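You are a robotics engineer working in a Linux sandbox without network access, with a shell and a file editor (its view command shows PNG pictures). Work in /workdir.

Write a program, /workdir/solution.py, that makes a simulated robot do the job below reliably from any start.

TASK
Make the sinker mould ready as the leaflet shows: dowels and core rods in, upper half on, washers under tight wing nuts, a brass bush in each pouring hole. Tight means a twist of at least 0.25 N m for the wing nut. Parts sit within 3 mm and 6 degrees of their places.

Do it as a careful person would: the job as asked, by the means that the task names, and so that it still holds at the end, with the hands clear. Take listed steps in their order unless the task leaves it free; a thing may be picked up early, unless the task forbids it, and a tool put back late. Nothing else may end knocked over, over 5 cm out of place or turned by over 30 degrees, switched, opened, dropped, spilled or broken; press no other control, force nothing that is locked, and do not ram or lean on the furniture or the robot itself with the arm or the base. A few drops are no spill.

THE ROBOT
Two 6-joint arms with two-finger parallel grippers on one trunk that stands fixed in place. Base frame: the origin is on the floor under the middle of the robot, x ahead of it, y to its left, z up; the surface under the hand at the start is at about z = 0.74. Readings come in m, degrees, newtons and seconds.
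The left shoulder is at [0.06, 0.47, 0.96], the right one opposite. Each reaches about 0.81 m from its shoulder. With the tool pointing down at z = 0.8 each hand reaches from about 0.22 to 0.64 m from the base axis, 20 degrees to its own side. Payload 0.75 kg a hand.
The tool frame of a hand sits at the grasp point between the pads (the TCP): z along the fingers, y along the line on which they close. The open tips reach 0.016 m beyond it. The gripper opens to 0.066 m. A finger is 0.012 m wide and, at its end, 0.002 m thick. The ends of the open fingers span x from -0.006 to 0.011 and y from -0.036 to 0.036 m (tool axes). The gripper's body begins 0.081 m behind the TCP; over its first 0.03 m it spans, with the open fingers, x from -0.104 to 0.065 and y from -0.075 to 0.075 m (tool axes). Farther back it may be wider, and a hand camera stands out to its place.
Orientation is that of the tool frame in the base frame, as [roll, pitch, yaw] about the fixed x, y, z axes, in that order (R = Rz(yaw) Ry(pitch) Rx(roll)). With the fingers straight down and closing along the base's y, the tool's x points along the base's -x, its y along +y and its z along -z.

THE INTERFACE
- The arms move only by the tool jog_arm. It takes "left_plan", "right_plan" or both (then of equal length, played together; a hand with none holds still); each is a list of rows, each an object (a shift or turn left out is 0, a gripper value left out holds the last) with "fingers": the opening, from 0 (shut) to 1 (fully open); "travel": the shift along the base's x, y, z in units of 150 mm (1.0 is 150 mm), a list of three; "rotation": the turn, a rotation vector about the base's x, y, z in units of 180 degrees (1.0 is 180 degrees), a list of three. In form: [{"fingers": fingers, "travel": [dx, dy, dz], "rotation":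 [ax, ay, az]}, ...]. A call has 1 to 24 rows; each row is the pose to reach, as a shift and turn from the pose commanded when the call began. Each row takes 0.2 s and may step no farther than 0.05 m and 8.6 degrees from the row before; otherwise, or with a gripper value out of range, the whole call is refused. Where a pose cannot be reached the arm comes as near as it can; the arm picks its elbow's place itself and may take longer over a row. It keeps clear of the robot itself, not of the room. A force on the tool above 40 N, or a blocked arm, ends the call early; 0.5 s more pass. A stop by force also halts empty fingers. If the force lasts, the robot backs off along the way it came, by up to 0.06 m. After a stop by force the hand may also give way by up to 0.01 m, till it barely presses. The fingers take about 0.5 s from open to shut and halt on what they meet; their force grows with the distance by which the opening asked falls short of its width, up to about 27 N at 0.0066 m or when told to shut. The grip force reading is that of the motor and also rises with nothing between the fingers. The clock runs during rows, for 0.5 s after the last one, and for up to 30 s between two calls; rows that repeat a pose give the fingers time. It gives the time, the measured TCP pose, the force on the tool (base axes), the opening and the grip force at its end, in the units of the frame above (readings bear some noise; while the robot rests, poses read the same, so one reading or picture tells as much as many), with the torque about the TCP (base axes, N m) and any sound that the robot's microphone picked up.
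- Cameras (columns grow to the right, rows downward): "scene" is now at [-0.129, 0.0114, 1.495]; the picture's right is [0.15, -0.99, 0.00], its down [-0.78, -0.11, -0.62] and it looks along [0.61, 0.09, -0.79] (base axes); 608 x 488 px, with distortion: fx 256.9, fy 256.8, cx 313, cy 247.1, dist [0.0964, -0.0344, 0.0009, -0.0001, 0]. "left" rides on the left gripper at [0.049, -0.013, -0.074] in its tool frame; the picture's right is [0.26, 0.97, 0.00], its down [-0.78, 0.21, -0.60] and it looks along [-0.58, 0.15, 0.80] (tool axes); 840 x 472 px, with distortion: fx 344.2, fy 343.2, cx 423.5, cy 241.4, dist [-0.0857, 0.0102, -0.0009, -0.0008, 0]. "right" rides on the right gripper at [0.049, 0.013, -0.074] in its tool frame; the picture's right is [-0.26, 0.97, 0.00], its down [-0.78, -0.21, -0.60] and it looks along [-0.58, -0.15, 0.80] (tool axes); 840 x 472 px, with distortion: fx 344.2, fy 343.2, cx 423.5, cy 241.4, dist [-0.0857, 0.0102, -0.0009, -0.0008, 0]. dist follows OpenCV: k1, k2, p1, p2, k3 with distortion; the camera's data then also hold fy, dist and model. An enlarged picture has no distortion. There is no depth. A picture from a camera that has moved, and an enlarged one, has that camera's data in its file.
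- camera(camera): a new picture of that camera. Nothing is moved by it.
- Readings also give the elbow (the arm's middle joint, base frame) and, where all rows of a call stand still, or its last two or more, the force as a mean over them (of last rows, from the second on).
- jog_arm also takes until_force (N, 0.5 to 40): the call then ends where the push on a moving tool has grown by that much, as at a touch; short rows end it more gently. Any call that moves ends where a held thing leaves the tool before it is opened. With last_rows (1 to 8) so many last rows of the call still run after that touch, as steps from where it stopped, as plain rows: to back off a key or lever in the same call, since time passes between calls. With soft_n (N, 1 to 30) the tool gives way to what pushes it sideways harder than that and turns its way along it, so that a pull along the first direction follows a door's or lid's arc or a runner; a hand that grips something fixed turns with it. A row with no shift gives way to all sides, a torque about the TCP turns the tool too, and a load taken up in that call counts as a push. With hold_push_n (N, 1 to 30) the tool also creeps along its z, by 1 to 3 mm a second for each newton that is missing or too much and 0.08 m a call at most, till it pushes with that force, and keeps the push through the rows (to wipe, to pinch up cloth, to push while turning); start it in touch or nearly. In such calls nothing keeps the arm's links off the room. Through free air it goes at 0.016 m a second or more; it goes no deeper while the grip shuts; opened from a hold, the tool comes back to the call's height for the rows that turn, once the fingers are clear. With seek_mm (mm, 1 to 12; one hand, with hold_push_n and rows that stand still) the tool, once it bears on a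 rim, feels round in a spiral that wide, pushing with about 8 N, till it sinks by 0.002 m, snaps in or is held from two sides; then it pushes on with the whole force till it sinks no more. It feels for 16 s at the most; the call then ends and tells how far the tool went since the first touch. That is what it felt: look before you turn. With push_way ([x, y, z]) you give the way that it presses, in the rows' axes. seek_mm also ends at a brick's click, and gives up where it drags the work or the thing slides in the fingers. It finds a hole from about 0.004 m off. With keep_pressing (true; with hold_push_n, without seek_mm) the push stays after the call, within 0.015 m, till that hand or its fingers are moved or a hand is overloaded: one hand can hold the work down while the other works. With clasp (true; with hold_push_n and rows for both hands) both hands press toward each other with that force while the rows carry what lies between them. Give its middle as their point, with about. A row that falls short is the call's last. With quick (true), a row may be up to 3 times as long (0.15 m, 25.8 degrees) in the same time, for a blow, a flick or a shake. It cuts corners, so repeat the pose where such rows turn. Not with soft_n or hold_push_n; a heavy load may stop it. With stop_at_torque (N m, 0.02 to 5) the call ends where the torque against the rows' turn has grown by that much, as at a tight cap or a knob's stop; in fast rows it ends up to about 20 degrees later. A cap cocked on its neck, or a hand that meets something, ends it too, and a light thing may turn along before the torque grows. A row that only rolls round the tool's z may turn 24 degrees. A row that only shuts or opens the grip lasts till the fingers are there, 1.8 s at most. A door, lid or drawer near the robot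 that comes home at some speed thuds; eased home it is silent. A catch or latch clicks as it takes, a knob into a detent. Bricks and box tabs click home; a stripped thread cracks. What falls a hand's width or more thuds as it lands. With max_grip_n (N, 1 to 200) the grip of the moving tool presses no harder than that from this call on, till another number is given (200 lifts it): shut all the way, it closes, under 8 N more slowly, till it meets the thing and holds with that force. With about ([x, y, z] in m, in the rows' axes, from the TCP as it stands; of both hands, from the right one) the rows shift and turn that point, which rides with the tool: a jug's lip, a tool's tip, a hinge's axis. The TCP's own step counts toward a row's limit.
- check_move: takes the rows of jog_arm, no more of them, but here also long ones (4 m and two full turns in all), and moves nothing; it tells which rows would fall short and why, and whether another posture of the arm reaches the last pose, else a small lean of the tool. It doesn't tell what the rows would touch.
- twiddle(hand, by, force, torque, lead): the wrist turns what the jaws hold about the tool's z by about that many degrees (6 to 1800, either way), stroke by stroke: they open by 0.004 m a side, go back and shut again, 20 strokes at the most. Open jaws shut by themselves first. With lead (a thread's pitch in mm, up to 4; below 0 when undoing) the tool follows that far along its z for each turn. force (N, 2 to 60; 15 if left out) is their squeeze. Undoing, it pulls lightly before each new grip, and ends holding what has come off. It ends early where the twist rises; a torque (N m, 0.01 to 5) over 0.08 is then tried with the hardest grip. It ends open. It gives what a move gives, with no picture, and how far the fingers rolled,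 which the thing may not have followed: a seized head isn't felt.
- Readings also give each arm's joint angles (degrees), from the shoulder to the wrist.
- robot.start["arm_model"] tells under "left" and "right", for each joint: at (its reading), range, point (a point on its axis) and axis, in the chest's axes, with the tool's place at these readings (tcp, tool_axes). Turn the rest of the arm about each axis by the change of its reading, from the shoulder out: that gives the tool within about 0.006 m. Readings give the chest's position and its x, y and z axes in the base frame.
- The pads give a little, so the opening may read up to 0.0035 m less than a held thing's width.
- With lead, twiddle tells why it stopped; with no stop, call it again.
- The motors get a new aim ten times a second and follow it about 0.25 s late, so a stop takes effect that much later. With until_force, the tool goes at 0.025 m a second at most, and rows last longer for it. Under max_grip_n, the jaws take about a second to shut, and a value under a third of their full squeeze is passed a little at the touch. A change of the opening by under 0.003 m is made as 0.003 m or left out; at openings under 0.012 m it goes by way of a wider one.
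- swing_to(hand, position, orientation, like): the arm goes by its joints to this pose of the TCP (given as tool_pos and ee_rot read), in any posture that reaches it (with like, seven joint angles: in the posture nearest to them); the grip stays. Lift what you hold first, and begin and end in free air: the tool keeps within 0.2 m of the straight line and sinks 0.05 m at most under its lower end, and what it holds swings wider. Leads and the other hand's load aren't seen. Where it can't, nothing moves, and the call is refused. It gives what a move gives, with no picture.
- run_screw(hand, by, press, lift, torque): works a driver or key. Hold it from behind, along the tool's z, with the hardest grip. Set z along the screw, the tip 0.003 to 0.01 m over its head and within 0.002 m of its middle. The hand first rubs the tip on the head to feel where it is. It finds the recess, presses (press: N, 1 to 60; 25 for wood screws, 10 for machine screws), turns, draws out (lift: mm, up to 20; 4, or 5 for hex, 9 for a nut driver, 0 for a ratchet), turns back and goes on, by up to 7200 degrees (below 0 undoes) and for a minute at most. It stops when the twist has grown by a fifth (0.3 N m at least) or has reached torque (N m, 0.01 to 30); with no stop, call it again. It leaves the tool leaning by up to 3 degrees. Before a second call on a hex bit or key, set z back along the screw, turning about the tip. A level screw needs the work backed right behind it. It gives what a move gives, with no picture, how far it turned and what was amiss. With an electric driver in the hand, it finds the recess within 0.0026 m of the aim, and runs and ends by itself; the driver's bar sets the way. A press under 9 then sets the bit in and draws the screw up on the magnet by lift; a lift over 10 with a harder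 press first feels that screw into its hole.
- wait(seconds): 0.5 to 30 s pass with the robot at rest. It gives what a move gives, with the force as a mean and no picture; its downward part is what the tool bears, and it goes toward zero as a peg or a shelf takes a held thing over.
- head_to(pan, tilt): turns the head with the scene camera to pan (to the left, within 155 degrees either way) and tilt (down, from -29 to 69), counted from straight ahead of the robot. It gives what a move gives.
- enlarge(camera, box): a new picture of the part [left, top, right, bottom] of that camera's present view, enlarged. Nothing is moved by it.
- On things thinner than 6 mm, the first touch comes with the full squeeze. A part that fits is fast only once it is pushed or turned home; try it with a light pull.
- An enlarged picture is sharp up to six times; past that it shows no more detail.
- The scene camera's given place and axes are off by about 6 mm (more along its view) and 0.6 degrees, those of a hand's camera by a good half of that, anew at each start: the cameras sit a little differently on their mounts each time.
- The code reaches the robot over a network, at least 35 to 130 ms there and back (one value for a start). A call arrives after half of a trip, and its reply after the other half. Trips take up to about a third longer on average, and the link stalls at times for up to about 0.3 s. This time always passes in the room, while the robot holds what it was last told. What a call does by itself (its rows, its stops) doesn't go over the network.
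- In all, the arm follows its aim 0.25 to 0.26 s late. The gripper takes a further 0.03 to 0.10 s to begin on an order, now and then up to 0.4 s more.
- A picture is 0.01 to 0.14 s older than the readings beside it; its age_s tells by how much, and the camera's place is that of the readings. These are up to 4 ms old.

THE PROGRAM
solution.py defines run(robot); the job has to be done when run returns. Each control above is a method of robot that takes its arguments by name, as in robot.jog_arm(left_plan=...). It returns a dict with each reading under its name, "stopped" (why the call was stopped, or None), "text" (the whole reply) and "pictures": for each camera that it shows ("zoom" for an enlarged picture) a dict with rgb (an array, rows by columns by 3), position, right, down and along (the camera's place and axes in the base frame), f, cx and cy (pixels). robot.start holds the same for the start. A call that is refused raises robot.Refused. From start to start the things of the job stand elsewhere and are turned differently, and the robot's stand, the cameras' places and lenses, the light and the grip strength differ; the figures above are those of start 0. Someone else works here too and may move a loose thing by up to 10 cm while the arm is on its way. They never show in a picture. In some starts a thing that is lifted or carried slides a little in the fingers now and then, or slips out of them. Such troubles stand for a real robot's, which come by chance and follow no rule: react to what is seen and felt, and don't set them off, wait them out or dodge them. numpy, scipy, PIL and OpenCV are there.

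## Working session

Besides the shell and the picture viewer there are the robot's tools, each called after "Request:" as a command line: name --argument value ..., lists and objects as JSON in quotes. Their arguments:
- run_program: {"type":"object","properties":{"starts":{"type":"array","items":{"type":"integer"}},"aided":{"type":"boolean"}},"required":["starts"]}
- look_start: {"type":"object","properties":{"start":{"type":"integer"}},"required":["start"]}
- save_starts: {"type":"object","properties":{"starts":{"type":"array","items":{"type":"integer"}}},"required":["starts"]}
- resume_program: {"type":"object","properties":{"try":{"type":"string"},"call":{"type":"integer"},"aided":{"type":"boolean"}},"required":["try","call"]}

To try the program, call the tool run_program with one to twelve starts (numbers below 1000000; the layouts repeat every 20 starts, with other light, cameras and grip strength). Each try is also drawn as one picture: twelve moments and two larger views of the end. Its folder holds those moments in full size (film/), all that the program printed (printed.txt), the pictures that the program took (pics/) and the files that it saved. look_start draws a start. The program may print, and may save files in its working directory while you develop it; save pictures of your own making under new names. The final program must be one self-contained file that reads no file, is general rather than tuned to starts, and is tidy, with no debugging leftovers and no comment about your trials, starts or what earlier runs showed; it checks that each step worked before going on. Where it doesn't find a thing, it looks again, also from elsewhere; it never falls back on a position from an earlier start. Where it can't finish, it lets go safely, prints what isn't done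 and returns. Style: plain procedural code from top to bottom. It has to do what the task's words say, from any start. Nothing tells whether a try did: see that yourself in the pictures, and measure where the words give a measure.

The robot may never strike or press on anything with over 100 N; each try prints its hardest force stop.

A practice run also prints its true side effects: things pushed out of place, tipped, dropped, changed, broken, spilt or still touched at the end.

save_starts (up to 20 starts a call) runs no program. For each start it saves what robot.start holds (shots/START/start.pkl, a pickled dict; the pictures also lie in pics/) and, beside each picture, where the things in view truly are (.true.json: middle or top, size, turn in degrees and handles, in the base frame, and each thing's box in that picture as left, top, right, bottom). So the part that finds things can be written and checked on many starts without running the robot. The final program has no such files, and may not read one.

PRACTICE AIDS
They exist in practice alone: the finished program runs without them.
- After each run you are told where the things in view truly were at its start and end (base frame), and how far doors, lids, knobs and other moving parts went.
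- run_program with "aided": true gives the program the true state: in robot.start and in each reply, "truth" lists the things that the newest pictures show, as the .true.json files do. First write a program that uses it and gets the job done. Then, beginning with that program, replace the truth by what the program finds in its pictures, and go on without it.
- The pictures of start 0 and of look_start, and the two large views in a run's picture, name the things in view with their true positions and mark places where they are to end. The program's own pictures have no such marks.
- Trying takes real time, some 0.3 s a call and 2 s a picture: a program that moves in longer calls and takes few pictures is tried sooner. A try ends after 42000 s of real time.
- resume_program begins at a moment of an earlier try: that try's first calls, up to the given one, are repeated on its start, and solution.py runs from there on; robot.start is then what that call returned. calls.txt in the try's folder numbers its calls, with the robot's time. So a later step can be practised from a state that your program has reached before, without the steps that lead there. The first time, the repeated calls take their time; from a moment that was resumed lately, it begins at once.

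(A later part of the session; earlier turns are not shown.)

```bash
cd /workdir && cat src/p7_move.py
```

```text
# ---------------------------------------------------------------- moving

PARKED = {hand: pose([0.25, SHOULDER[hand][1], 1.05]) @ DOWN for hand in HANDS}


def take_reply(job, hand, reply):
    arm = job.arms[hand]
    note_readings(job, reply)
    if reply["stopped"] or "out of reach" in reply["text"]:
        arm.aim, arm.astray = arm.q, True
        raise Trouble(f"the {hand} arm stopped: {reply['stopped'] or 'out of reach'}")


def send(job, hand, aims, opening=None, **options):
    """Commands the joint angles in aims one after the other."""
    arm = job.arms[hand]
    start, poses = chain(hand, arm.aim)[0], []
    for a, b in zip([arm.aim] + aims, aims):
        count = 1
        while True:
            path = [chain(hand, a + (b - a) * i / count)[0] for i in range(count + 1)]
            steps = np.array([gap(*pair) for pair in zip(path[1:], path)])
            excess = max(np.linalg.norm(steps[:, :3], axis=1).max() / 0.04, np.linalg.norm(steps[:, 3:], axis=1).max() / 0.146)
            if excess <= 1:
                break
            count = int(count * excess) + 1
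        poses += path[1:]
    grip = {}
    if opening is not None:
        arm.asked = min(opening, FULL_OPENING)
        grip["fingers"] = arm.asked / FULL_OPENING
    while poses:
        steps = [gap(T, start) for T in poses[:20]]
        rows = [dict(travel=list(d[:3] / 0.15), rotation=list(d[3:] / np.pi), **grip) for d in steps]
        take_reply(job, hand, job.robot.jog_arm(**{hand + "_plan": rows}, **options))
        start, poses = poses[len(steps) - 1], poses[20:]
    arm.aim = aims[-1]


def swing(job, hand, aim):
    """Commands joint angles directly, after which the commanded pose is known for sure."""
    arm, T = job.arms[hand], chain(hand, aim)[0]
    angles = Rotation.from_matrix(T[:3, :3]).as_euler("xyz", degrees=True)
    like = np.insert(aim / DEG * ([1] * 6 if hand == "right" else [-1, 1, 1, -1, 1, -1]), 2, 0)
    for _ in range(3):
        reply = job.robot.swing_to(hand=hand, position=list(T[:3, 3]), orientation=list(angles), like=list(like))
        if arm.held or "left the tool" not in (reply["stopped"] or ""):
            break
    take_reply(job, hand, reply)
    arm.aim, arm.astray = aim, False


def aim_for(arm, hand, q, last):
    """The command under which the joints come from the readings last to rest at q, for all their sag and friction."""
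    arm.way = np.where(np.abs(q - last) > 0.02 * DEG, np.sign(q - last), arm.way)
    return q + yielding(hand, q, arm.load) + arm.way * FRICTION_LAG


def follow(job, hand, path, rest=0, **options):
    """Goes through a list of joint readings; a joint that turns back has its slack taken up first."""
    arm = job.arms[hand]
    before = arm.way
    aims = [aim_for(arm, hand, path[0], arm.q)]
    if (arm.way != before)[1:3].any():
        aims.insert(0, arm.q + yielding(hand, arm.q, arm.load) + 0.7 * arm.way * FRICTION_LAG)
    aims += [aim_for(arm, hand, q, last) for q, last in zip(path[1:], path)]
    send(job, hand, aims + aims[-1:] * rest, **options)


def creep(job, hand, T, point=TIP):
    """Makes a short move that brings a point of the tool exactly to its place.

    The shoulder sticks too much for that, so it stays as it is and the tool leans a little instead;
    less so with the upper half, which jams on its dowels unless it is level.
    """
    arm, q = job.arms[hand], solve(job, hand, T)
    stay = arm.q[1] - q[1]
    if abs(stay) < (0.6 if arm.load else 2) * DEG:
        tool, points, axes = chain(hand, q)
        effect = np.vstack([np.cross(axes, apply(tool, point) - points).T / 0.01, axes.T])
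        q += np.insert(np.linalg.lstsq(np.delete(effect, 1, 1), -stay * effect[:, 1], rcond=None)[0], 1, stay)
        arm.way[1] = 0
    swing(job, hand, aim_for(arm, hand, q, arm.q))


def line_to(job, hand, T, pace):
    """The joint readings along the straight way to T, about pace apart."""
    start = tool_of(job, hand)
    d = gap(T, start)
    count = int(max(np.linalg.norm(d[:3]) / pace, np.linalg.norm(d[3:]) / (6 * DEG))) + 1
    return [readings_for(job, hand, nudge(start, d * i / count))[0] for i in range(1, count)] + [solve(job, hand, T)]


def glide(job, hand, T, pace=10 * MM, **options):
    follow(job, hand, line_to(job, hand, T, pace), **options)


def set_jaws(job, hand, opening):
    send(job, hand, [job.arms[hand].aim], opening)


def is_rolled(T):
    return abs(T[2, 1]) > 0.6


def lifted(job, hand, T, height):
    """T raised along the fingers' faces, and drawn toward the shoulder as far as the reach demands."""
    T = pose(height * (EZ if is_rolled(T) else unit(EZ - T[2, 1] * T[:3, 1]))) @ T
    excess = readings_for(job, hand, T)[1] - LONGEST_REACH + 2 * MM
    return pose(max(excess, 0) * unit(SHOULDER[hand] - apply(T, -WRIST_TO_TCP * EZ))) @ T


def route_to(job, hand, q):
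    """Joint readings that lead to q, over whatever stands in the way."""
    arm, heights = job.arms[hand], room_of(job).body
    points = np.vstack(hand_points(FULL_OPENING) + hand_points(0)[:1])
    if arm.held:
        points = np.vstack([points, apply(arm.held.T, FORMS[arm.held.kind].point[::5])])
    ends, routes = [tool_of(job, hand), tool_of(job, hand, q)], []
    for floor in TABLE + np.array([0, 0.07, 0.1, 0.13, 0.17, 0.22, 0.3]):
        rises = [max(0, floor - apply(T, points)[:, 2].min()) for T in ends]
        corners = [readings_for(job, hand, lifted(job, hand, T, rise))[0] for T, rise in zip(ends, rises)]
        corners = [arm.q] + [np.clip(corner, JOINT_LOW, JOINT_HIGH) for corner in corners] + [q]
        poses = np.array([tool_of(job, hand, a + (b - a) * share) for a, b, count in zip(corners, corners[1:], (4, 30, 4))
                          for share in np.linspace(0, 1, count)])
        space, wanted = headroom(heights, poses, points), 0.022
        for T, there in zip(ends, space[[0, -1]]):
            away = np.linalg.norm((poses - T)[:, :2] @ np.array([[0.05, 0], [0, 0.05], [0, 0], [1, 1]]), axis=1).max(-1)
            wanted = np.minimum(wanted, there - 3 * MM + 0.5 * away)
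        routes.append((min(0, (space - wanted).min(), plinth_room(poses).min() + 5 * MM), corners[1:]))
        if routes[-1][0] == 0:
            break
    return max(routes, key=lambda way: way[0])[1]


def regain(job, hand):
    """After a stop, lifts the hand and gives it a known command again."""
    arm = job.arms[hand]
    if arm.astray:
        arm.way = np.zeros(6)
        T = tool_of(job, hand)
        glide(job, hand, lifted(job, hand, T, np.clip(TABLE + 0.2 - T[2, 3], 0.001, 0.09)))
        swing(job, hand, aim_for(arm, hand, arm.q, arm.q))


def go(job, hand, q, opening=None):
    regain(job, hand)
    arm, path = job.arms[hand], []
    for corner in route_to(job, hand, q):
        if np.abs(corner - (path[-1] if path else arm.q)).max() > 0.3 * DEG:
            path.append(corner)
    arm.parked = False
    follow(job, hand, path or [q], rest=1, opening=opening)


def park(job, hand):
    if not job.arms[hand].parked:
        go(job, hand, joints_for(hand, PARKED[hand])[0])
        job.arms[hand].parked = True


def travel(job, hand, T, opening=None):
    """Takes a hand to a pose in free air, with the other one out of the way."""
    q = solve(job, hand, T)
    park(job, HANDS[1 - HANDS.index(hand)])
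    go(job, hand, q, opening)
```

```bash
cd /workdir && cat src/p8_handle.py
```

```text
# ---------------------------------------------------------------- picking up and putting down

UPPER_MASS = 0.5
# How far above its seat a part first meets the mould, and the points of the part that meet it (millimetres).
ENTRY = dict(dowel=15, rod=3.5, upper=28, washer=12, nut=8, bush=7.6)
LEADS = dict(dowel=[(0, 0, -15)], rod=[(0, 0, -10), (0, 0, 37)], upper=[(x, 0, -8) for x in STUD_X],
             washer=[(0, 0, -2)], nut=[(0, 0, -10)], bush=[(0, 0, -11)])
# How far over its seat a part is let go at most, and how far down it is taken if not all the way (millimetres).
RELEASE_HEIGHT = dict(dowel=5, rod=4, upper=5, washer=9.5, nut=14, bush=4.5)
DEEP_ENOUGH = dict(washer=8.5, nut=5)
# How far a part that has been let into its seat may be from it.
SEAT_PLAY = {kind: doubt(np.array([0.4, 1.2 if kind == "rod" else 0.4, 2.5]), 0.5) for kind in PARTS}
# The wrist's strokes on a wing nut: the fingers go some way before they meet the wings.
WING_PLAY = 43 * DEG
STROKE, STROKE_END = np.pi + WING_PLAY, 160 * DEG
ROUND_HUB, CLEAR_OF_WINGS = 22 * MM, 58 * MM
# The torque (N m) to which a nut is tightened; it leaves a margin for the friction in the wrist.
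TIGHT = 0.5


def opening_for(room, T, width):
    """The widest opening for which the finger tips have room at T."""
    spaces = np.array([tip_room(room.tips, T[None], width, play)[0] for play in PLAYS])
    return width + PLAYS[np.argmax(spaces > min(spaces.max(), 0) - MM)]


def grip_pose(job, move):
    """The tool's pose for a move's grip, with the finger tips just clear of the ground, and the opening to come with."""
    room, T = room_of(job, move.thing), move.thing.T @ move.turn @ move.grip.T
    opening = opening_for(room, T, move.grip.width)
    space = tip_room(room.plain.ravel(), T[None], move.grip.width, opening - move.grip.width)[0]
    return lifted(job, move.hand, T, np.clip(0.7 * MM - space, 0, LEEWAY)), opening


def come_down(job, hand, T, point):
    """Lowers a point of the tool the last centimetre, making up for what the first steps missed."""
    extra = np.zeros(3)
    for height in (11, 7, 3, 0, 0, 0):
        goal = lifted(job, hand, T, height * MM)
        creep(job, hand, pose(extra) @ goal, point)
        off = apply(tool_of(job, hand), point) - apply(goal, point)
        if not height and off[2] < 0.6 * MM:
            break
        extra -= off * ([0.4, 0.4, 0] if height else [0, 0, 0.8])


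def is_gripping(arm):
    return arm.opening > arm.asked + 0.7 * MM


def check_loose(job, hand, thing):
    """Looks at a thing before it is touched; a part that fits poorly where it was is made out anew."""
    view = look(job, hand, thing)
    if not follow_up(job, view, thing, (0.7, 1.5), (3, 6)) and (thing.kind in LARGE or not identify(job, view, thing)):
        thing.sure = False
        raise Trouble(f"the {thing.kind} is not where it was")
    if thing.kind == "nut":
        settle(job, thing)


def find_held(job, hand, view):
    """Tells whether a view shows how the held part sits in the hand."""
    thing = job.arms[hand].held
    if not is_gripping(job.arms[hand]):
        raise Trouble(f"the {thing.kind} has slipped out of the hand")
    return bool(follow_up(job, view, thing, (0.4, 1.5), (2.5, 9)))


def still_serves(job, move):
    """Looks at a part from the hand's present place and tells whether the move to take it still stands."""
    before = grip_pose(job, move)[0]
    check_loose(job, move.hand, move.thing)
    moved = gap(grip_pose(job, move)[0], before)
    costs = grip_costs(job, room_of(job, move.thing), [move.thing.T], move.turn[None], [move.grip])[0]
    return np.linalg.norm(moved / np.repeat([0.02, 0.4], 3)) < 1 and costs[0, HANDS.index(move.hand), 0] < move.effort + 2


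def come_near(job, move):
    """Takes a hand to just over the part of a move; tells whether two looks on the way bear the move out."""
    T, opening = grip_pose(job, move)
    travel(job, move.hand, lifted(job, move.hand, T, 0.05), opening)
    if not still_serves(job, move):
        return False
    glide(job, move.hand, lifted(job, move.hand, grip_pose(job, move)[0], 0.016), rest=1)
    if still_serves(job, move):
        return True
    glide(job, move.hand, lifted(job, move.hand, tool_of(job, move.hand), 0.03))
    return False


def pick_up(job, move, route):
    """Takes a part and tells in which hand; the move is chosen anew if a closer look speaks against it."""
    thing = move.thing
    thing.tries += 1
    for _ in range(4):
        if come_near(job, move):
            break
        move = best_move(job, thing, route)
        if move.cost == np.inf:
            raise Trouble(f"no grip for the {thing.kind}")
    else:
        raise Trouble(f"no steady grip for the {thing.kind}")
    hand, arm = move.hand, job.arms[move.hand]
    T, opening = grip_pose(job, move)
    set_jaws(job, hand, opening)
    come_down(job, hand, T, TIP)
    set_jaws(job, hand, 0)
    thing.sure = thing.surveyed = False
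    for board in known(job, *BOARDS):
        if np.linalg.norm((board.T - T)[:2, 3]) < 0.18:
            shake(job, board, 0.3, 0.1)
    if not (is_gripping(arm) and -4.5 * MM < arm.opening - move.grip.width < 3 * MM):
        set_jaws(job, hand, opening)
        raise Trouble(f"the fingers missed the {thing.kind}")
    meant = inverse(move.grip.T)
    held = nudge(meant, gap(inverse(tool_of(job, hand)) @ thing.T @ move.turn, meant) * [1, 0, 1, 0, 1, 0])
    believe(job, thing, held, doubt(0.8, 8 if thing.kind == "nut" else 2.5), hand)
    arm.held, arm.grip, arm.load = thing, move.grip, UPPER_MASS * (thing.kind == "upper")
    glide(job, hand, lifted(job, hand, T, 0.045), 7 * MM, rest=1)
    find_held(job, hand, look(job, hand))
    return hand


def let_go(job, hand):
    """Opens the hand and draws it up; the part has been entered where it should come to rest, and is looked for there."""
    arm = job.arms[hand]
    thing, T = arm.held, tool_of(job, hand)
    arm.held, arm.load = None, 0
    if thing.kind == "upper":
        follow(job, hand, [arm.q])
    set_jaws(job, hand, opening_for(room_of(job, thing), T, arm.grip.width))
    if is_rolled(T):
        T = pose(T[:3, 2] * [-0.026, -0.026, -0.002]) @ T
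        glide(job, hand, T, 7 * MM, rest=1)
    glide(job, hand, lifted(job, hand, T, 0.04), 7 * MM, rest=1)
    thing.sure = bool(follow_up(job, look(job, hand, thing), thing, (0.3, 1), (3, 10)))


def set_down(job, hand, route, index, turned):
    """Lets a held part go at a place of its route, from which it falls into that place's rest."""
    thing, goal, rest = job.arms[hand].held, route.places[index] @ turned, route.rests[index] @ turned
    travel(job, hand, lifted(job, hand, goal @ inverse(thing.T), 0.04))
    glide(job, hand, lifted(job, hand, goal @ inverse(thing.T), 0.018), rest=1)
    height = -0.5 * MM if find_held(job, hand, look(job, hand)) else 3 * MM
    come_down(job, hand, raised(goal, height) @ inverse(thing.T), thing.T[:3, 3])
    rest = nudge(rest, np.r_[gap(place_of(job, thing), goal)[:2], 0, 0, 0, 0])
    believe(job, thing, rest, doubt(0.8, 2), sway=np.diag([1, 1, 0, 0, 0, 1]) @ tool_sway(job, hand, rest[:3, 3]))
    let_go(job, hand)


def misfit(job, thing, seat):
    """How far each leading point of a part is from where it belongs."""
    leads = np.array(LEADS[thing.kind]) * MM
    return apply(place_of(job, thing), leads) - apply(job.base.T @ seat, leads)


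def hold_over(job, hand, seat, height):
    """Holds a part some millimetres over a seat; a nut keeps the heading that it has."""
    thing, goal = job.arms[hand].held, raised(job.base.T @ seat, height * MM)
    if thing.kind == "nut":
        goal = goal @ spin(2, yaw_of(inverse(goal) @ place_of(job, thing)))
    creep(job, hand, goal @ inverse(thing.T), apply(thing.T, np.mean(LEADS[thing.kind], 0) * MM))


def check_both(job, hand):
    """Finds the mould and, as it tells, the held part in one picture.

    The upper half hides the mould from the hand's own camera, so there the scene camera helps out.
    """
    thing, view = job.arms[hand].held, look(job, hand, job.base)
    seen = find_held(job, hand, view)
    if thing.kind == "upper":
        view = glance(job, job.base.T[:3, 3] + 0.04 * EZ)
    if not follow_up(job, view, job.base, (0.3, 0.1), (2.5, 1.5)):
        raise Trouble("the mould is not where it was")
    if thing.kind == "upper":
        sight(job, view, thing)
    return seen


def line_up(job, hand, seat, extra):
    """Brings a held part just over where it enters a seat; extra gathers what the aim has to lead by."""
    thing, seen = job.arms[hand].held, False
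    height = ENTRY[thing.kind] + 2.5
    for tries in range(8):
        for more in (6, 3, 0):
            hold_over(job, hand, pose(extra) @ seat, height + more)
        seen = seen or check_both(job, hand)
        if not seen and tries > 1:
            raise Trouble(f"the {thing.kind} is not seen in the hand")
        off = misfit(job, thing, seat) @ job.base.T[:3, :3] - height * MM * EZ
        if seen and np.linalg.norm(off[:, :2], axis=1).max() < (0.4 + 0.07 * tries) * MM:
            break
        extra -= off.mean(0) * (0.6 if tries else 0.3)


def height_over(job, thing, seat):
    """How many millimetres a part's highest leading point is over where it belongs."""
    return misfit(job, thing, seat)[:, 2].max() / MM


def lower(job, hand, aim, seat):
    """Lowers a held part step by step until it is in its seat or stays behind."""
    thing = job.arms[hand].held
    wanted = ENTRY[thing.kind] - 1
    for step in range(10):
        hold_over(job, hand, aim, wanted)
        height = misfit(job, thing, seat)[:, 2].mean() / MM
        if height < DEEP_ENOUGH.get(thing.kind, 0.8) or height > wanted + 4.5:
            break
        wanted = max(wanted - (3 if step < 2 else 5), min(wanted - 3, -1))


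def feel_in(job, hand):
    """Lets a held part that bears on a rim feel round for its hole and sink into it."""
    arm = job.arms[hand]
    note_readings(job, job.robot.jog_arm(**{hand + "_plan": [{}, {}]}, hold_push_n=6, seek_mm=3, push_way=[0, 0, -1]))
    arm.way = np.zeros(6)
    swing(job, hand, aim_for(arm, hand, arm.q, arm.q))
    check_both(job, hand)


def insert(job, hand, seat):
    """Lowers a held part into its seat, with a new aim each time that it does not find its way in."""
    def is_in():
        return height_over(job, thing, seat) < RELEASE_HEIGHT[thing.kind]

    thing, extra = job.arms[hand].held, np.zeros(3)
    entry = ENTRY[thing.kind]
    travel(job, hand, lifted(job, hand, job.base.T @ seat @ inverse(thing.T), (entry + 25) * MM))
    check_both(job, hand)
    glide(job, hand, raised(job.base.T @ seat, (entry + 6) * MM) @ inverse(thing.T), 6 * MM)
    for tries in range(6):
        aim = pose(np.r_[job.dice.normal(size=2), 0] * 0.1 * tries * MM) @ seat
        line_up(job, hand, aim, extra)
        lower(job, hand, pose(extra) @ aim, seat)
        for _ in range(dict(upper=3, dowel=1, bush=1, washer=tries // 2).get(thing.kind, 0)):
            if not is_in():
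                feel_in(job, hand)
        if is_in():
            return
    raise Trouble(f"the {thing.kind} does not go in")


def note_seat(job, thing, seats):
    """Enters a part as seated if it is seen in one of some seats, and tells so; a rod in its groove can't be high."""
    local = inverse(job.base.T) @ thing.T
    leeway = np.array([1.5, 2.8, 5] if thing.kind == "rod" else [2.5, 2.5, 2.5]) * MM
    for seat in seats if thing.sure else ():
        askew = np.linalg.norm(gap(local, seat)[3:]) if thing.kind == "upper" else angle_between(local[:3, 2], seat[:3, 2])
        if np.linalg.norm(gap(local, seat)[:3] / leeway) < 1 and askew < (1 if thing.kind == "upper" else 5) * DEG:
            thing.seat = local
            job.base.kind = "mould" if thing.kind == "upper" else job.base.kind
            carry_along(job)
    return thing.seat is not None


def sticks(job, upper):
    """Whether the upper half is over its seat, but higher at one end."""
    off = misfit(job, upper, SEATS["upper"][0])
    return upper.sure and np.abs(off[:, :2]).max() < 3 * MM and 2.5 * MM < off[:, 2].max() and off[:, 2].min() < 10 * MM


def bear_on(job, thing, point, force, shift=0 * EZ):
    """Presses with shut fingers on a point of a thing, leads it along a shift if one is given, and looks at it again."""
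    hand, T = pose_over(job, apply(thing.T, point), TIP[2], 0)
    if hand is None:
        raise Trouble(f"no finger gets at the {thing.kind}")
    arm = job.arms[hand]
    travel(job, hand, lifted(job, hand, T, 0.04), FULL_OPENING)
    check_loose(job, hand, thing)
    set_jaws(job, hand, 0)
    T = pose(apply(thing.T, point), T[:3, :3]) @ pose(-TIP)
    glide(job, hand, lifted(job, hand, T, 0.016), rest=1)
    come_down(job, hand, T, TIP)
    push = yielding(hand, arm.q, 0, -force * EZ) - yielding(hand, arm.q, 0)
    path = [arm.q] * 3 + line_to(job, hand, pose(shift - 3 * MM * EZ) @ T, 4 * MM)
    aims = [aim_for(arm, hand, q, last) + min(1, i / 3) * push for i, (q, last) in enumerate(zip(path[1:], path), 1)]
    send(job, hand, aims + aims[-1:] * 2)
    thing.T, thing.surveyed = pose(shift) @ thing.T, False
    glide(job, hand, lifted(job, hand, tool_of(job, hand), 0.045), rest=1)
    set_jaws(job, hand, FULL_OPENING)
    thing.sure = bool(follow_up(job, look(job, hand, thing), thing, (0.3, 0.5), (3, 3))) and not shift.any()


def slide_aside(job, thing):
    """Slides a part under a finger tip to where there is more room."""
    solid = FORMS[thing.kind].solids[0]
    up = thing.T[2, :3]
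    thing.tries += 1
    bear_on(job, thing, solid["middle"] + up * ((solid["corners"] - solid["middle"]) @ up).max(), 2, best_slide(job, thing))


# ---------------------------------------------------------------- the wing nuts

def find_on_stud(job, view, nut, seat, vague):
    """Tells whether a view shows a nut on a stud, about as it is believed to be or else turned any way."""
    def try_at(yaw, play, least):
        spread = doubt(np.array([0.2, 0.2, play]), np.array([0.3, 0.3, 9]))
        believe_on_base(job, nut, seat @ pose(np.clip(local[2, 3], 0, 8 * MM) * EZ) @ spin(2, yaw), spread)
        return sight(job, view, nut, least=least) or Record(support=0, good=False)

    local = inverse(job.base.T @ seat) @ nut.T
    if not vague and try_at(yaw_of(local), 0.6, 0.6).good:
        return True
    return try_at(max(np.arange(0, 180, 18) * DEG, key=lambda yaw: try_at(yaw, 3, 1).support), 3, 0.5).good


def on_stud(job, hand, nut, vague=False):
    """Looks at a nut on its stud and gives its height over the seat."""
    view = look(job, hand, job.base)
    if not follow_up(job, view, job.base, (0.2, 0.1), (2.5, 1.5)):
        raise Trouble("the mould is not where it was")
    if not find_on_stud(job, view, nut, nut.stud, vague):
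        nut.stud = None
        lose(job, nut)
        raise Trouble("the nut is not on its stud")
    return nut.T[2, 3] - (job.base.T @ nut.stud)[2, 3]


def over_stud(job, nut, height):
    """The tool's pose on the stud's axis and square to the wings, with the tips at a height over the nut's seat."""
    return job.base.T @ nut.stud @ spin(2, yaw_of(inverse(job.base.T) @ nut.T)) @ pose(height * EZ) @ DOWN @ pose(-TIP * EZ)


def wound_back(job, hand, T):
    """T turned by half turns so that the wrist has a whole stroke ahead of it."""
    roll, first = readings_for(job, hand, T)[0][5], STROKE_END - STROKE - 20 * DEG
    return T @ spin(2, (roll - first) % np.pi + first - roll)


def straddle(job, hand, nut):
    """Sets the open hand round the nut, ready for a stroke."""
    arm = job.arms[hand]
    for _ in range(4):
        T = wound_back(job, hand, over_stud(job, nut, -4 * MM))
        roll = readings_for(job, hand, T)[0][5]
        if abs(roll - arm.q[5]) > 15 * DEG:
            swing(job, hand, np.r_[arm.aim[:5], roll])
        off = apply(tool_of(job, hand), TIP * EZ) - apply(T, TIP * EZ)
        if np.linalg.norm(off * [1, 1, 0.5]) < 1.5 * MM:
            break
        creep(job, hand, T, TIP * EZ)


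def twist(job, hand):
    """Rolls the wrist clockwise to the end of its stroke; tells whether it met a resistance before."""
    arm = job.arms[hand]
    for _ in range(6):
        axis, angles = chain(hand, arm.aim)[0][:3, 2], np.arange(8 * DEG, min(STROKE_END + 4 * DEG - arm.aim[5], 3), 8 * DEG)
        if not len(angles):
            break
        rows = [dict(rotation=list(axis * angle / np.pi)) for angle in angles]
        reply = job.robot.jog_arm(**{hand + "_plan": rows}, stop_at_torque=0.3)
        stopped = reply["stopped"] or ""
        if "torque" in stopped or "left the tool" in stopped:
            note_readings(job, reply)
            swing(job, hand, np.r_[arm.aim[:5], arm.q[5]])
            if "torque" in stopped:
                return True
        else:
            take_reply(job, hand, reply)
            arm.aim = arm.aim + angles[-1] * np.eye(6)[5]
    return False


def tighten(job, hand):
    """Presses on the wings until the wrist steadily bears the torque that is wanted; tells whether it came to that."""
    arm, torques = job.arms[hand], [0]
    while len(torques) < 16 and arm.q[5] < JOINT_HIGH[5] - 4 * DEG and min(torques[-2:]) < TIGHT:
        swing(job, hand, np.r_[arm.aim[:5], arm.q[5] + 4 * DEG])
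        torques.append(arm.torque)
    swing(job, hand, np.r_[arm.aim[:5], arm.q[5] - 3 * DEG])
    return min(torques[-2:]) >= TIGHT


def start_nut(job, hand, seat):
    """Sets a held nut on its stud, gives it its first turn and lets go."""
    arm = job.arms[hand]
    nut = arm.held
    roll = readings_for(job, hand, job.base.T @ seat @ inverse(nut.T))[0][5]
    insert(job, hand, seat @ spin(2, roll + STROKE_END))
    twist(job, hand)
    local = seat @ pose(7 * MM * EZ) @ spin(2, yaw_of(inverse(job.base.T) @ place_of(job, nut)))
    believe_on_base(job, nut, local, doubt(1, 1))
    arm.held, nut.stud = None, seat
    set_jaws(job, hand, CLEAR_OF_WINGS)
    creep(job, hand, tool_of(job, hand))


def run_down(job, nut):
    """Turns a started nut down by its wings between loose fingers, and tightens it."""
    above = over_stud(job, nut, 0.025)
    hand = min(HANDS, key=lambda hand: strain(job, hand, np.array([wound_back(job, hand, above)]))[0] + job.arms[hand].parked)
    if np.linalg.norm((tool_of(job, hand) - above)[:3, 3]) > 0.04:
        travel(job, hand, wound_back(job, hand, above), CLEAR_OF_WINGS)
    heights = [on_stud(job, hand, nut, vague=True)]
    while len(heights) < 28 and (len(heights) < 9 or heights[-1] < max(heights[-7:]) - MM):
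        straddle(job, hand, nut)
        heights.append(on_stud(job, hand, nut))
        straddle(job, hand, nut)
        set_jaws(job, hand, ROUND_HUB)
        tight = twist(job, hand) and tighten(job, hand)
        nut.T = pose(nut.T[:3, 3]) @ spin(2, yaw_of(tool_of(job, hand)) + WING_PLAY)
        set_jaws(job, hand, CLEAR_OF_WINGS)
        if tight:
            glide(job, hand, lifted(job, hand, tool_of(job, hand), 0.03), rest=1)
            on_stud(job, hand, nut)
            nut.sure = True
            if note_seat(job, nut, [nut.stud]):
                return
            break
    raise Trouble("the nut does not go down")


# ---------------------------------------------------------------- drawing the base

def compliance(hand, q):
    T, points, axes = chain(hand, q)
    J = np.cross(axes, T[:3, 3] - points).T
    return J / STIFFNESS @ J.T


def draw_along(job, stroke):
    """Eases the weight of the gripped base and leads it along a stroke, pulling as hard as it takes."""
    hand, arm = stroke.hand, job.arms[stroke.hand]
    first, end = tool_of(job, hand), np.array([stroke.end * DRAG_X, BLOCK_Y * MM, 0])
    goal, lift = on_base(stroke.states[-1], *end[:2]), -3 if abs(first[2, 1]) > 0.1 else 3
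    pull = 4 * unit(goal - apply(job.base.T, end)[:2])
    for _ in range(len(stroke.states) + 8):
        T = tool_of(job, hand)
        step = goal - apply(T, TIP)[:2]
        if np.linalg.norm(step) < 6 * MM or arm.opening < 0.045:
            break
        step *= min(1, 0.012 / np.linalg.norm(step))
        wanted = pose(np.r_[apply(T, TIP)[:2] + step, apply(first, TIP)[2]]) @ spin(2, yaw_of(T @ inverse(first)))
        q, reach = readings_for(job, hand, wanted @ pose(R=first[:3, :3]) @ pose(-TIP))
        if reach > LONGEST_REACH:
            break
        aim = q + yielding(hand, q, 0, np.r_[pull, lift]) + np.sign(q - arm.q) * FRICTION_LAG * [1, 1, 1, 0, 0, 0]
        send(job, hand, [(aim + arm.aim) / 2, aim, aim])
        short = step - (apply(tool_of(job, hand), TIP) - apply(T, TIP))[:2]
        pull = pull + 0.8 * np.linalg.solve(compliance(hand, q)[:2, :2], short)
        pull *= min(1, 28 / np.linalg.norm(pull))
    for _ in range(2):
        send(job, hand, [arm.q + yielding(hand, arm.q, 0)] * 2)


def drag(job, stroke):
    """Takes the base by one end, draws it along a stroke and finds it again."""
    hand, base = stroke.hand, job.base
    travel(job, hand, lifted(job, hand, base.T @ stroke.grip, 0.06), FULL_OPENING)
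    check_loose(job, hand, base)
    glide(job, hand, lifted(job, hand, base.T @ stroke.grip, 0.025), rest=1)
    glide(job, hand, base.T @ stroke.grip, 6 * MM, rest=1)
    set_jaws(job, hand, 0)
    held = inverse(tool_of(job, hand)) @ base.T
    try:
        draw_along(job, stroke)
    except Trouble as trouble:
        print(trouble)
    T = tool_of(job, hand)
    believe(job, base, pose([*(T @ held)[:2, 3], TABLE]) @ spin(2, yaw_of(T @ held)), doubt(0.01, 0.01))
    for board in known(job, *BOARDS):
        shake(job, board, 1, 0.3)
    set_jaws(job, hand, FULL_OPENING)
    glide(job, hand, lifted(job, hand, T, 0.07), rest=1)
    if not follow_up(job, look(job, hand, base), base, (7, 3.5), (14, 7)):
        raise Trouble("the base is not where it was drawn")
```

```bash
cd /workdir && cat src/p9_job.py
```

```text
# ---------------------------------------------------------------- knowing where everything is

GOOD_AGREEMENT = 0.75


def new_job(robot):
    job = Record(robot=robot, arms={}, things=[], front=0.22, clutter=np.full(MAP_SIZE, TABLE, np.float32),
                 dice=np.random.default_rng(0), strokes=0, drawn_to=np.zeros(3))
    for kind in FITTINGS[:3] + tuple(kind for kind, count in PARTS.items() for _ in range(count)):
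        first = FIRST_THING + 6 * len(job.things)
        job.things.append(Record(kind=kind, slot=slice(first, first + 6), T=None, hand=None, seat=None, stud=None, tries=0))
    job.base = job.things[0]
    for hand in HANDS:
        read = read_pose(robot.start, hand)
        job.arms[hand] = Record(read=read, mount=inverse(read) @ camera_pose(robot.start["pictures"][hand]),
                                aim=joints_for(hand, read)[0], held=None, load=0, asked=FULL_OPENING, astray=True, parked=False)
    forget(job)
    note_readings(job, robot.start)
    return job


def forget(job):
    """Goes back to what is known without any picture, but for the rough places of the large things."""
    job.error, job.P = np.zeros(FIRST_THING), np.zeros((job.things[-1].slot.stop,) * 2)
    job.green, job.hints, job.mistakes, job.calibrated = {}, [], [], False
    job.P[SCENE, SCENE] = doubt(6, 0.55)
    for hand in HANDS:
        job.P[ZEROS[hand], ZEROS[hand]] = np.diag(np.array([0.8, 0.4, 0.4, 2.6, 2.6, 2.6]) * DEG) ** 2
        job.P[STAND[hand], STAND[hand]] = doubt(np.array([9, 3, 2]), np.array([0.3, 0.4, 0.05]))
        job.P[LOCAL[hand], LOCAL[hand]] = LOCAL_DOUBT
        job.P[MOUNT[hand], MOUNT[hand]] = doubt(np.array([3, 3.2, 4.5]), 0.3)
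    for thing in job.things:
        thing.sure = thing.surveyed = False
        if thing.T is not None and thing.kind in LARGE:
            shake(job, thing, 5, 1)
        else:
            thing.T = None
    carry_along(job)


def survey(job):
    """With the hands out of the way, checks each thing's place in the scene camera's view and looks for the missing."""
    for hand in HANDS:
        park(job, hand)
    view = job.scene = scene_view(job)
    for thing in known(job, *LARGE):
        if not follow_up(job, view, thing, (1, 0.4), (5, 2.5)):
            lose(job, thing)
    for thing in loose(job):
        found = thing.stud is None and sight(job, view, thing)
        if found and not found.good:
            lose(job, thing)
    job.front = front_edge(job, view)
    discover(job, view)
    chart_clutter(job, view)
    for thing in known(job):
        thing.surveyed = True


def study_fingers(job, views):
    """Learns where a hand's camera sits from its dark fingers, which stand out best in the brightest of its views."""
    brightest = {name: np.max([getattr(view, name) for view in views], 0) for name in ("smooth", "level")}
    view = Record(**{**vars(views[-1]), **brightest})
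    for finger in fingers_of(job, view.camera):
        sight(job, view, finger)


def study_all(job, views):
    """Learns from a hand's first views, trying other orders of them if they don't come to agree."""
    def memory():
        return job.error.copy(), job.P.copy(), [thing.T for thing in job.things]

    def recall(error, P, places):
        job.error, job.P = error.copy(), P.copy()
        for thing, T in zip(job.things, places):
            thing.T = T

    before, outcomes = memory(), []
    order = sorted(views, key=lambda view: -sum(weight ** 0.5 for _, weight in large_in(job, view)))
    for first in range(len(views)):
        recall(*before)
        fits = [found for view in order[first:] + order[:first] for found in study(job, view, rough=True)]
        large_in(job, views[-1])
        outcomes.append((sum(found.weight * found.support for found in fits) / sum([found.weight for found in fits], 1), memory()))
        if outcomes[-1][0] > GOOD_AGREEMENT:
            break
    recall(*max(outcomes, key=lambda outcome: outcome[0])[1])


def calibrate(job):
    """Shows each hand's camera the bench from several sides, which tells how the arm differs from its readings."""
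    for hand, side in zip(HANDS, (1, -1)):
        arm, views, mounts = job.arms[hand], [], []
        for x, y, yaw, lean in ((0.36, 0.13, -140, 0), (0.4, 0.1, -70, -20), (0.42, 0.3, -20, -30),
                                (0.42, 0.35, 50, 15), (0.4, 0.2, 100, 0)):
            travel(job, hand, pose([x, side * y, TABLE + 0.16]) @ spin(2, side * yaw * DEG) @ spin(1, lean * DEG) @ DOWN)
            views.append(hand_view(job, hand))
            mounts.append(gap(inverse(arm.read) @ views[-1].read, arm.mount))
        arm.mount = nudge(arm.mount, np.mean(mounts, 0))
        study_fingers(job, views)
        study_all(job, views)
    job.calibrated = True
    chart_clutter(job, job.scene)


def view_from_above(job, point, distance=0.075, anew=False):
    """Takes a hand over a point and gives its view, if one gets there."""
    hand, T = pose_over(job, point, distance, FULL_OPENING, anew)
    if hand is None:
        return None
    travel(job, hand, T, FULL_OPENING)
    return look(job, hand)


def inspect(job, thing):
    """Takes a close look at a part, from two sides if need be; one that is not there counts as missing."""
    for anew in (False, True):
        view = view_from_above(job, thing.T[:3, 3], anew=anew)
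        if view and (follow_up(job, view, thing, (1, 1), (5, 4)) if thing.kind == "upper" else identify(job, view, thing)):
            thing.sure = True
            break
    else:
        job.mistakes.append((thing.kind, thing.T[:3, 3]))
        thing.T, thing.surveyed = None, False
    if view:
        discover(job, view)


def inspect_all(job):
    """Inspects each part that has not had a close look since it moved, and the places where missing ones last were."""
    last = SHOULDER["right"]
    for _ in range(50):
        things = [thing for thing in loose(job) if not thing.sure and thing.stud is None]
        if things:
            thing = min(things, key=lambda thing: np.linalg.norm(thing.T[:3, 3] - last))
            last = thing.T[:3, 3]
            inspect(job, thing)
        elif job.hints:
            kind, T = job.hints.pop()
            T[2, 3] = floor_under(job, lambda _: T[:3, 3]) + 0.01
            taken = any(np.linalg.norm((thing.T - T)[:2, 3]) < 0.01 for thing in loose(job, kind))
            if kind in PARTS and missing(job, kind) and not taken:
                believe(job, missing(job, kind)[0], T, doubt(5, 5))


def search_bench(job, kind):
    """Goes over the bench with the hands' cameras until nothing of a kind is missing."""
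    job.mistakes = []
    for x, way in ((job.front + 0.08, 1), (job.front + 0.22, -1)):
        for y in np.arange(-0.52, 0.53, 0.13) * way:
            view = missing(job, kind) and view_from_above(job, np.array([x, y, TABLE + 0.02]), 0.11, anew=True)
            if view:
                discover(job, view)
                inspect_all(job)


def take_stock(job):
    survey(job)
    if not job.calibrated:
        calibrate(job)
    for thing in job.things[:3]:
        if thing.T is None:
            search_bench(job, thing.kind)
    if job.base.T is None:
        raise Trouble("the mould is not found")
    inspect_all(job)


# ---------------------------------------------------------------- the job

# How often a part is picked up, the base is drawn, and a trouble may follow another with no part seated between them.
MOST_TRIES, MOST_STROKES, MOST_IDLE = 14, 12, 12


def free_seats(job, kind):
    taken = [thing.seat for thing in job.things if thing.kind == kind and thing.seat is not None]
    return [seat for seat in SEATS[kind] if all(np.linalg.norm(gap(seat, other)[:3]) > 0.01 for other in taken)]


def move_part(job, things, seats, barred=0):
    """Takes one of some parts a step toward one of the seats, or to a parking place; tells whether any has a grip."""
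    kind = things[0].kind
    route = plan_route(job, kind, [job.base.T @ seat for seat in seats], barred)
    move = min((best_move(job, thing, route) for thing in things), key=lambda move: move.cost - 20 * lies_on_mould(job, move.thing))
    if move.cost == np.inf:
        return False
    thing, hand = move.thing, pick_up(job, move, route)
    index, turned = best_place(job, hand, route)
    if index >= len(seats):
        set_down(job, hand, route, index, turned)
    elif kind == "nut":
        start_nut(job, hand, seats[index])
    else:
        insert(job, hand, seats[index] @ turned)
        believe_on_base(job, thing, seats[index] @ turned, SEAT_PLAY[kind])
        let_go(job, hand)
        for _ in range(3):
            if kind == "upper" and sticks(job, thing):
                bear_on(job, thing, np.array([np.sign(thing.T[2, 0]) * 84, -6, 8]) * MM, 12)
        if not note_seat(job, thing, seats):
            raise Trouble(f"the {kind} does not sit right")
    return True


def make_room(job, things):
    """Helps with parts that can't be taken to a free seat: frees another seat, or takes a neighbour or a part aside."""
    def distance(other):
        return min(np.linalg.norm((other.T - thing.T)[:2, 3]) for thing in things) - FORMS[other.kind].radius

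    kind = things[0].kind
    seats = free_seats(job, kind)
    for other in known(job, kind) if kind in ("dowel", "rod", "bush") else ():
        seat = other.seat
        if seat is not None and other.tries < MOST_TRIES:
            other.seat = None
            route = plan_route(job, kind, [job.base.T @ seat])
            if any(best_move(job, thing, route).cost < np.inf for thing in things) and move_part(job, [other], seats):
                return
            other.seat = seat
    barred = sum(np.linalg.norm(MAP_POINTS - thing.T[:2, 3], axis=-1) < 0.08 for thing in things).astype(np.float32)
    for other in sorted((other for other in loose(job) if other not in things), key=distance):
        if distance(other) < 0.015 and other.stud is None and move_part(job, [other], [], barred):
            return
    slide_aside(job, min(things, key=lambda thing: thing.tries))


def search_seats(job, kind):
    """Looks whether a part that is missing is in a seat after all."""
    for seat in free_seats(job, kind):
        for thing in missing(job, kind)[:1]:
            view = view_from_above(job, (job.base.T @ seat)[:3, 3], anew=True)
            believe_on_base(job, thing, raised(seat, 4 * MM * (kind == "nut")), SEAT_PLAY[kind])
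            if view and kind == "nut" and find_on_stud(job, view, thing, seat, vague=True):
                thing.stud = seat
            elif view and kind != "nut" and follow_up(job, view, thing, (0.3, 1), (1, 3)):
                thing.sure = True
            else:
                thing.T = None


def fit_kind(job, kind):
    """Takes all parts of a kind to their seats."""
    while free_seats(job, kind):
        inspect_all(job)
        for search_there in (search_seats, search_bench):
            if not loose(job, kind):
                search_there(job, kind)
        if kind != "nut" and any(note_seat(job, thing, free_seats(job, kind)) for thing in loose(job, kind)):
            continue
        things = [thing for thing in loose(job, kind) if thing.tries < MOST_TRIES]
        started = [thing for thing in things if thing.stud is not None]
        if not things:
            raise Trouble(f"no {kind} is to be had")
        if started:
            run_down(job, started[0])
        elif not move_part(job, things, free_seats(job, kind)):
            make_room(job, things)


def bring_mould_near(job):
    """Draws the base to where the hands can work on it, after taking the parts on its way aside."""
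    before = job.strokes
    while job.strokes < MOST_STROKES and np.linalg.norm(job.base.T[:3, 3] - job.drawn_to) > 0.02:
        strokes = plan_drags(job)
        if not strokes:
            job.drawn_to = job.base.T[:3, 3]
            break
        swept = swept_cells(strokes)
        in_way = [thing for thing in loose(job) if swept.ravel()[cells_of(apply(thing.T, FORMS[thing.kind].point))].any()]
        if not any(move_part(job, [thing], [], cv2.dilate(swept, disc(10))) for thing in in_way if not thing.tries):
            job.strokes += 1
            drag(job, strokes[0])
        inspect_all(job)
    if job.strokes > before:
        take_stock(job)


def check_seated(job, kind):
    """Looks whether the seated parts of a kind still sit right; one that does not is loose again."""
    view = None
    for thing in sorted(known(job, kind), key=lambda thing: thing.seat[0, 3]):
        seat = min(SEATS[kind], key=lambda seat: np.linalg.norm(gap(seat, thing.seat)[:3]))
        local = seat @ spin(2, yaw_of(inverse(seat) @ thing.seat))
        for tries in range(view is None, 3):
            view = view_from_above(job, (job.base.T @ seat)[:3, 3], anew=tries > 1) if tries else view
            believe_on_base(job, thing, local, SEAT_PLAY[kind])
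            thing.sure = not view or bool(follow_up(job, view, thing, (0.3, 1), (3, 10)))
            if note_seat(job, thing, [seat]):
                break
        else:
            thing.sure = False
            raise Trouble(f"a {kind} has left its seat")


def free_hand(job, hand):
    """After a trouble, lifts a hand clear and has it set down what it still holds."""
    arm = job.arms[hand]
    if arm.held and not is_gripping(arm):
        lose(job, arm.held)
        arm.held, arm.load = None, 0
    if not arm.held and is_gripping(arm):
        set_jaws(job, hand, arm.opening + 6 * MM)
    arm.astray |= not arm.parked
    regain(job, hand)
    if arm.held:
        find_held(job, hand, look(job, hand))
        try:
            route = plan_route(job, arm.held.kind, [])
            place = best_place(job, hand, route)
        except Trouble:
            route = plan_route(job, arm.held.kind, [], tilts=[pose(R=place_of(job, arm.held)[:3, :3])])
            place = best_place(job, hand, route)
        set_down(job, hand, route, *place)


def do_job(job):
    take_stock(job)
    bring_mould_near(job)
    for kind in PARTS:
        if kind == "upper" and any(not lies_on_mould(job, upper) for upper in loose(job, kind)):
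            check_seated(job, "dowel")
            check_seated(job, "rod")
        fit_kind(job, kind)
    check_seated(job, "bush")


def clear_hands(job):
    for _ in range(4):
        try:
            for hand in HANDS:
                free_hand(job, hand)
            for hand in HANDS:
                park(job, hand)
            return
        except (Trouble, job.robot.Refused) as trouble:
            print(trouble)


def run(robot):
    job = new_job(robot)
    robot.head_to(pan=0, tilt=52)
    most_left, idle = np.inf, 0
    while idle < MOST_IDLE:
        try:
            do_job(job)
            break
        except (Trouble, robot.Refused) as trouble:
            print(trouble)
        left = sum(len(free_seats(job, kind)) for kind in PARTS)
        most_left, idle = min(left, most_left), 0 if left < most_left else idle + 1
        clear_hands(job)
        if idle % 4 == 3 and not any(arm.held for arm in job.arms.values()):
            forget(job)
    clear_hands(job)
    undone = [f"{len(free_seats(job, kind))} {kind}" for kind in PARTS if free_seats(job, kind)]
    print("Not in place: " + ", ".join(undone) if undone else "The mould is ready.")
```

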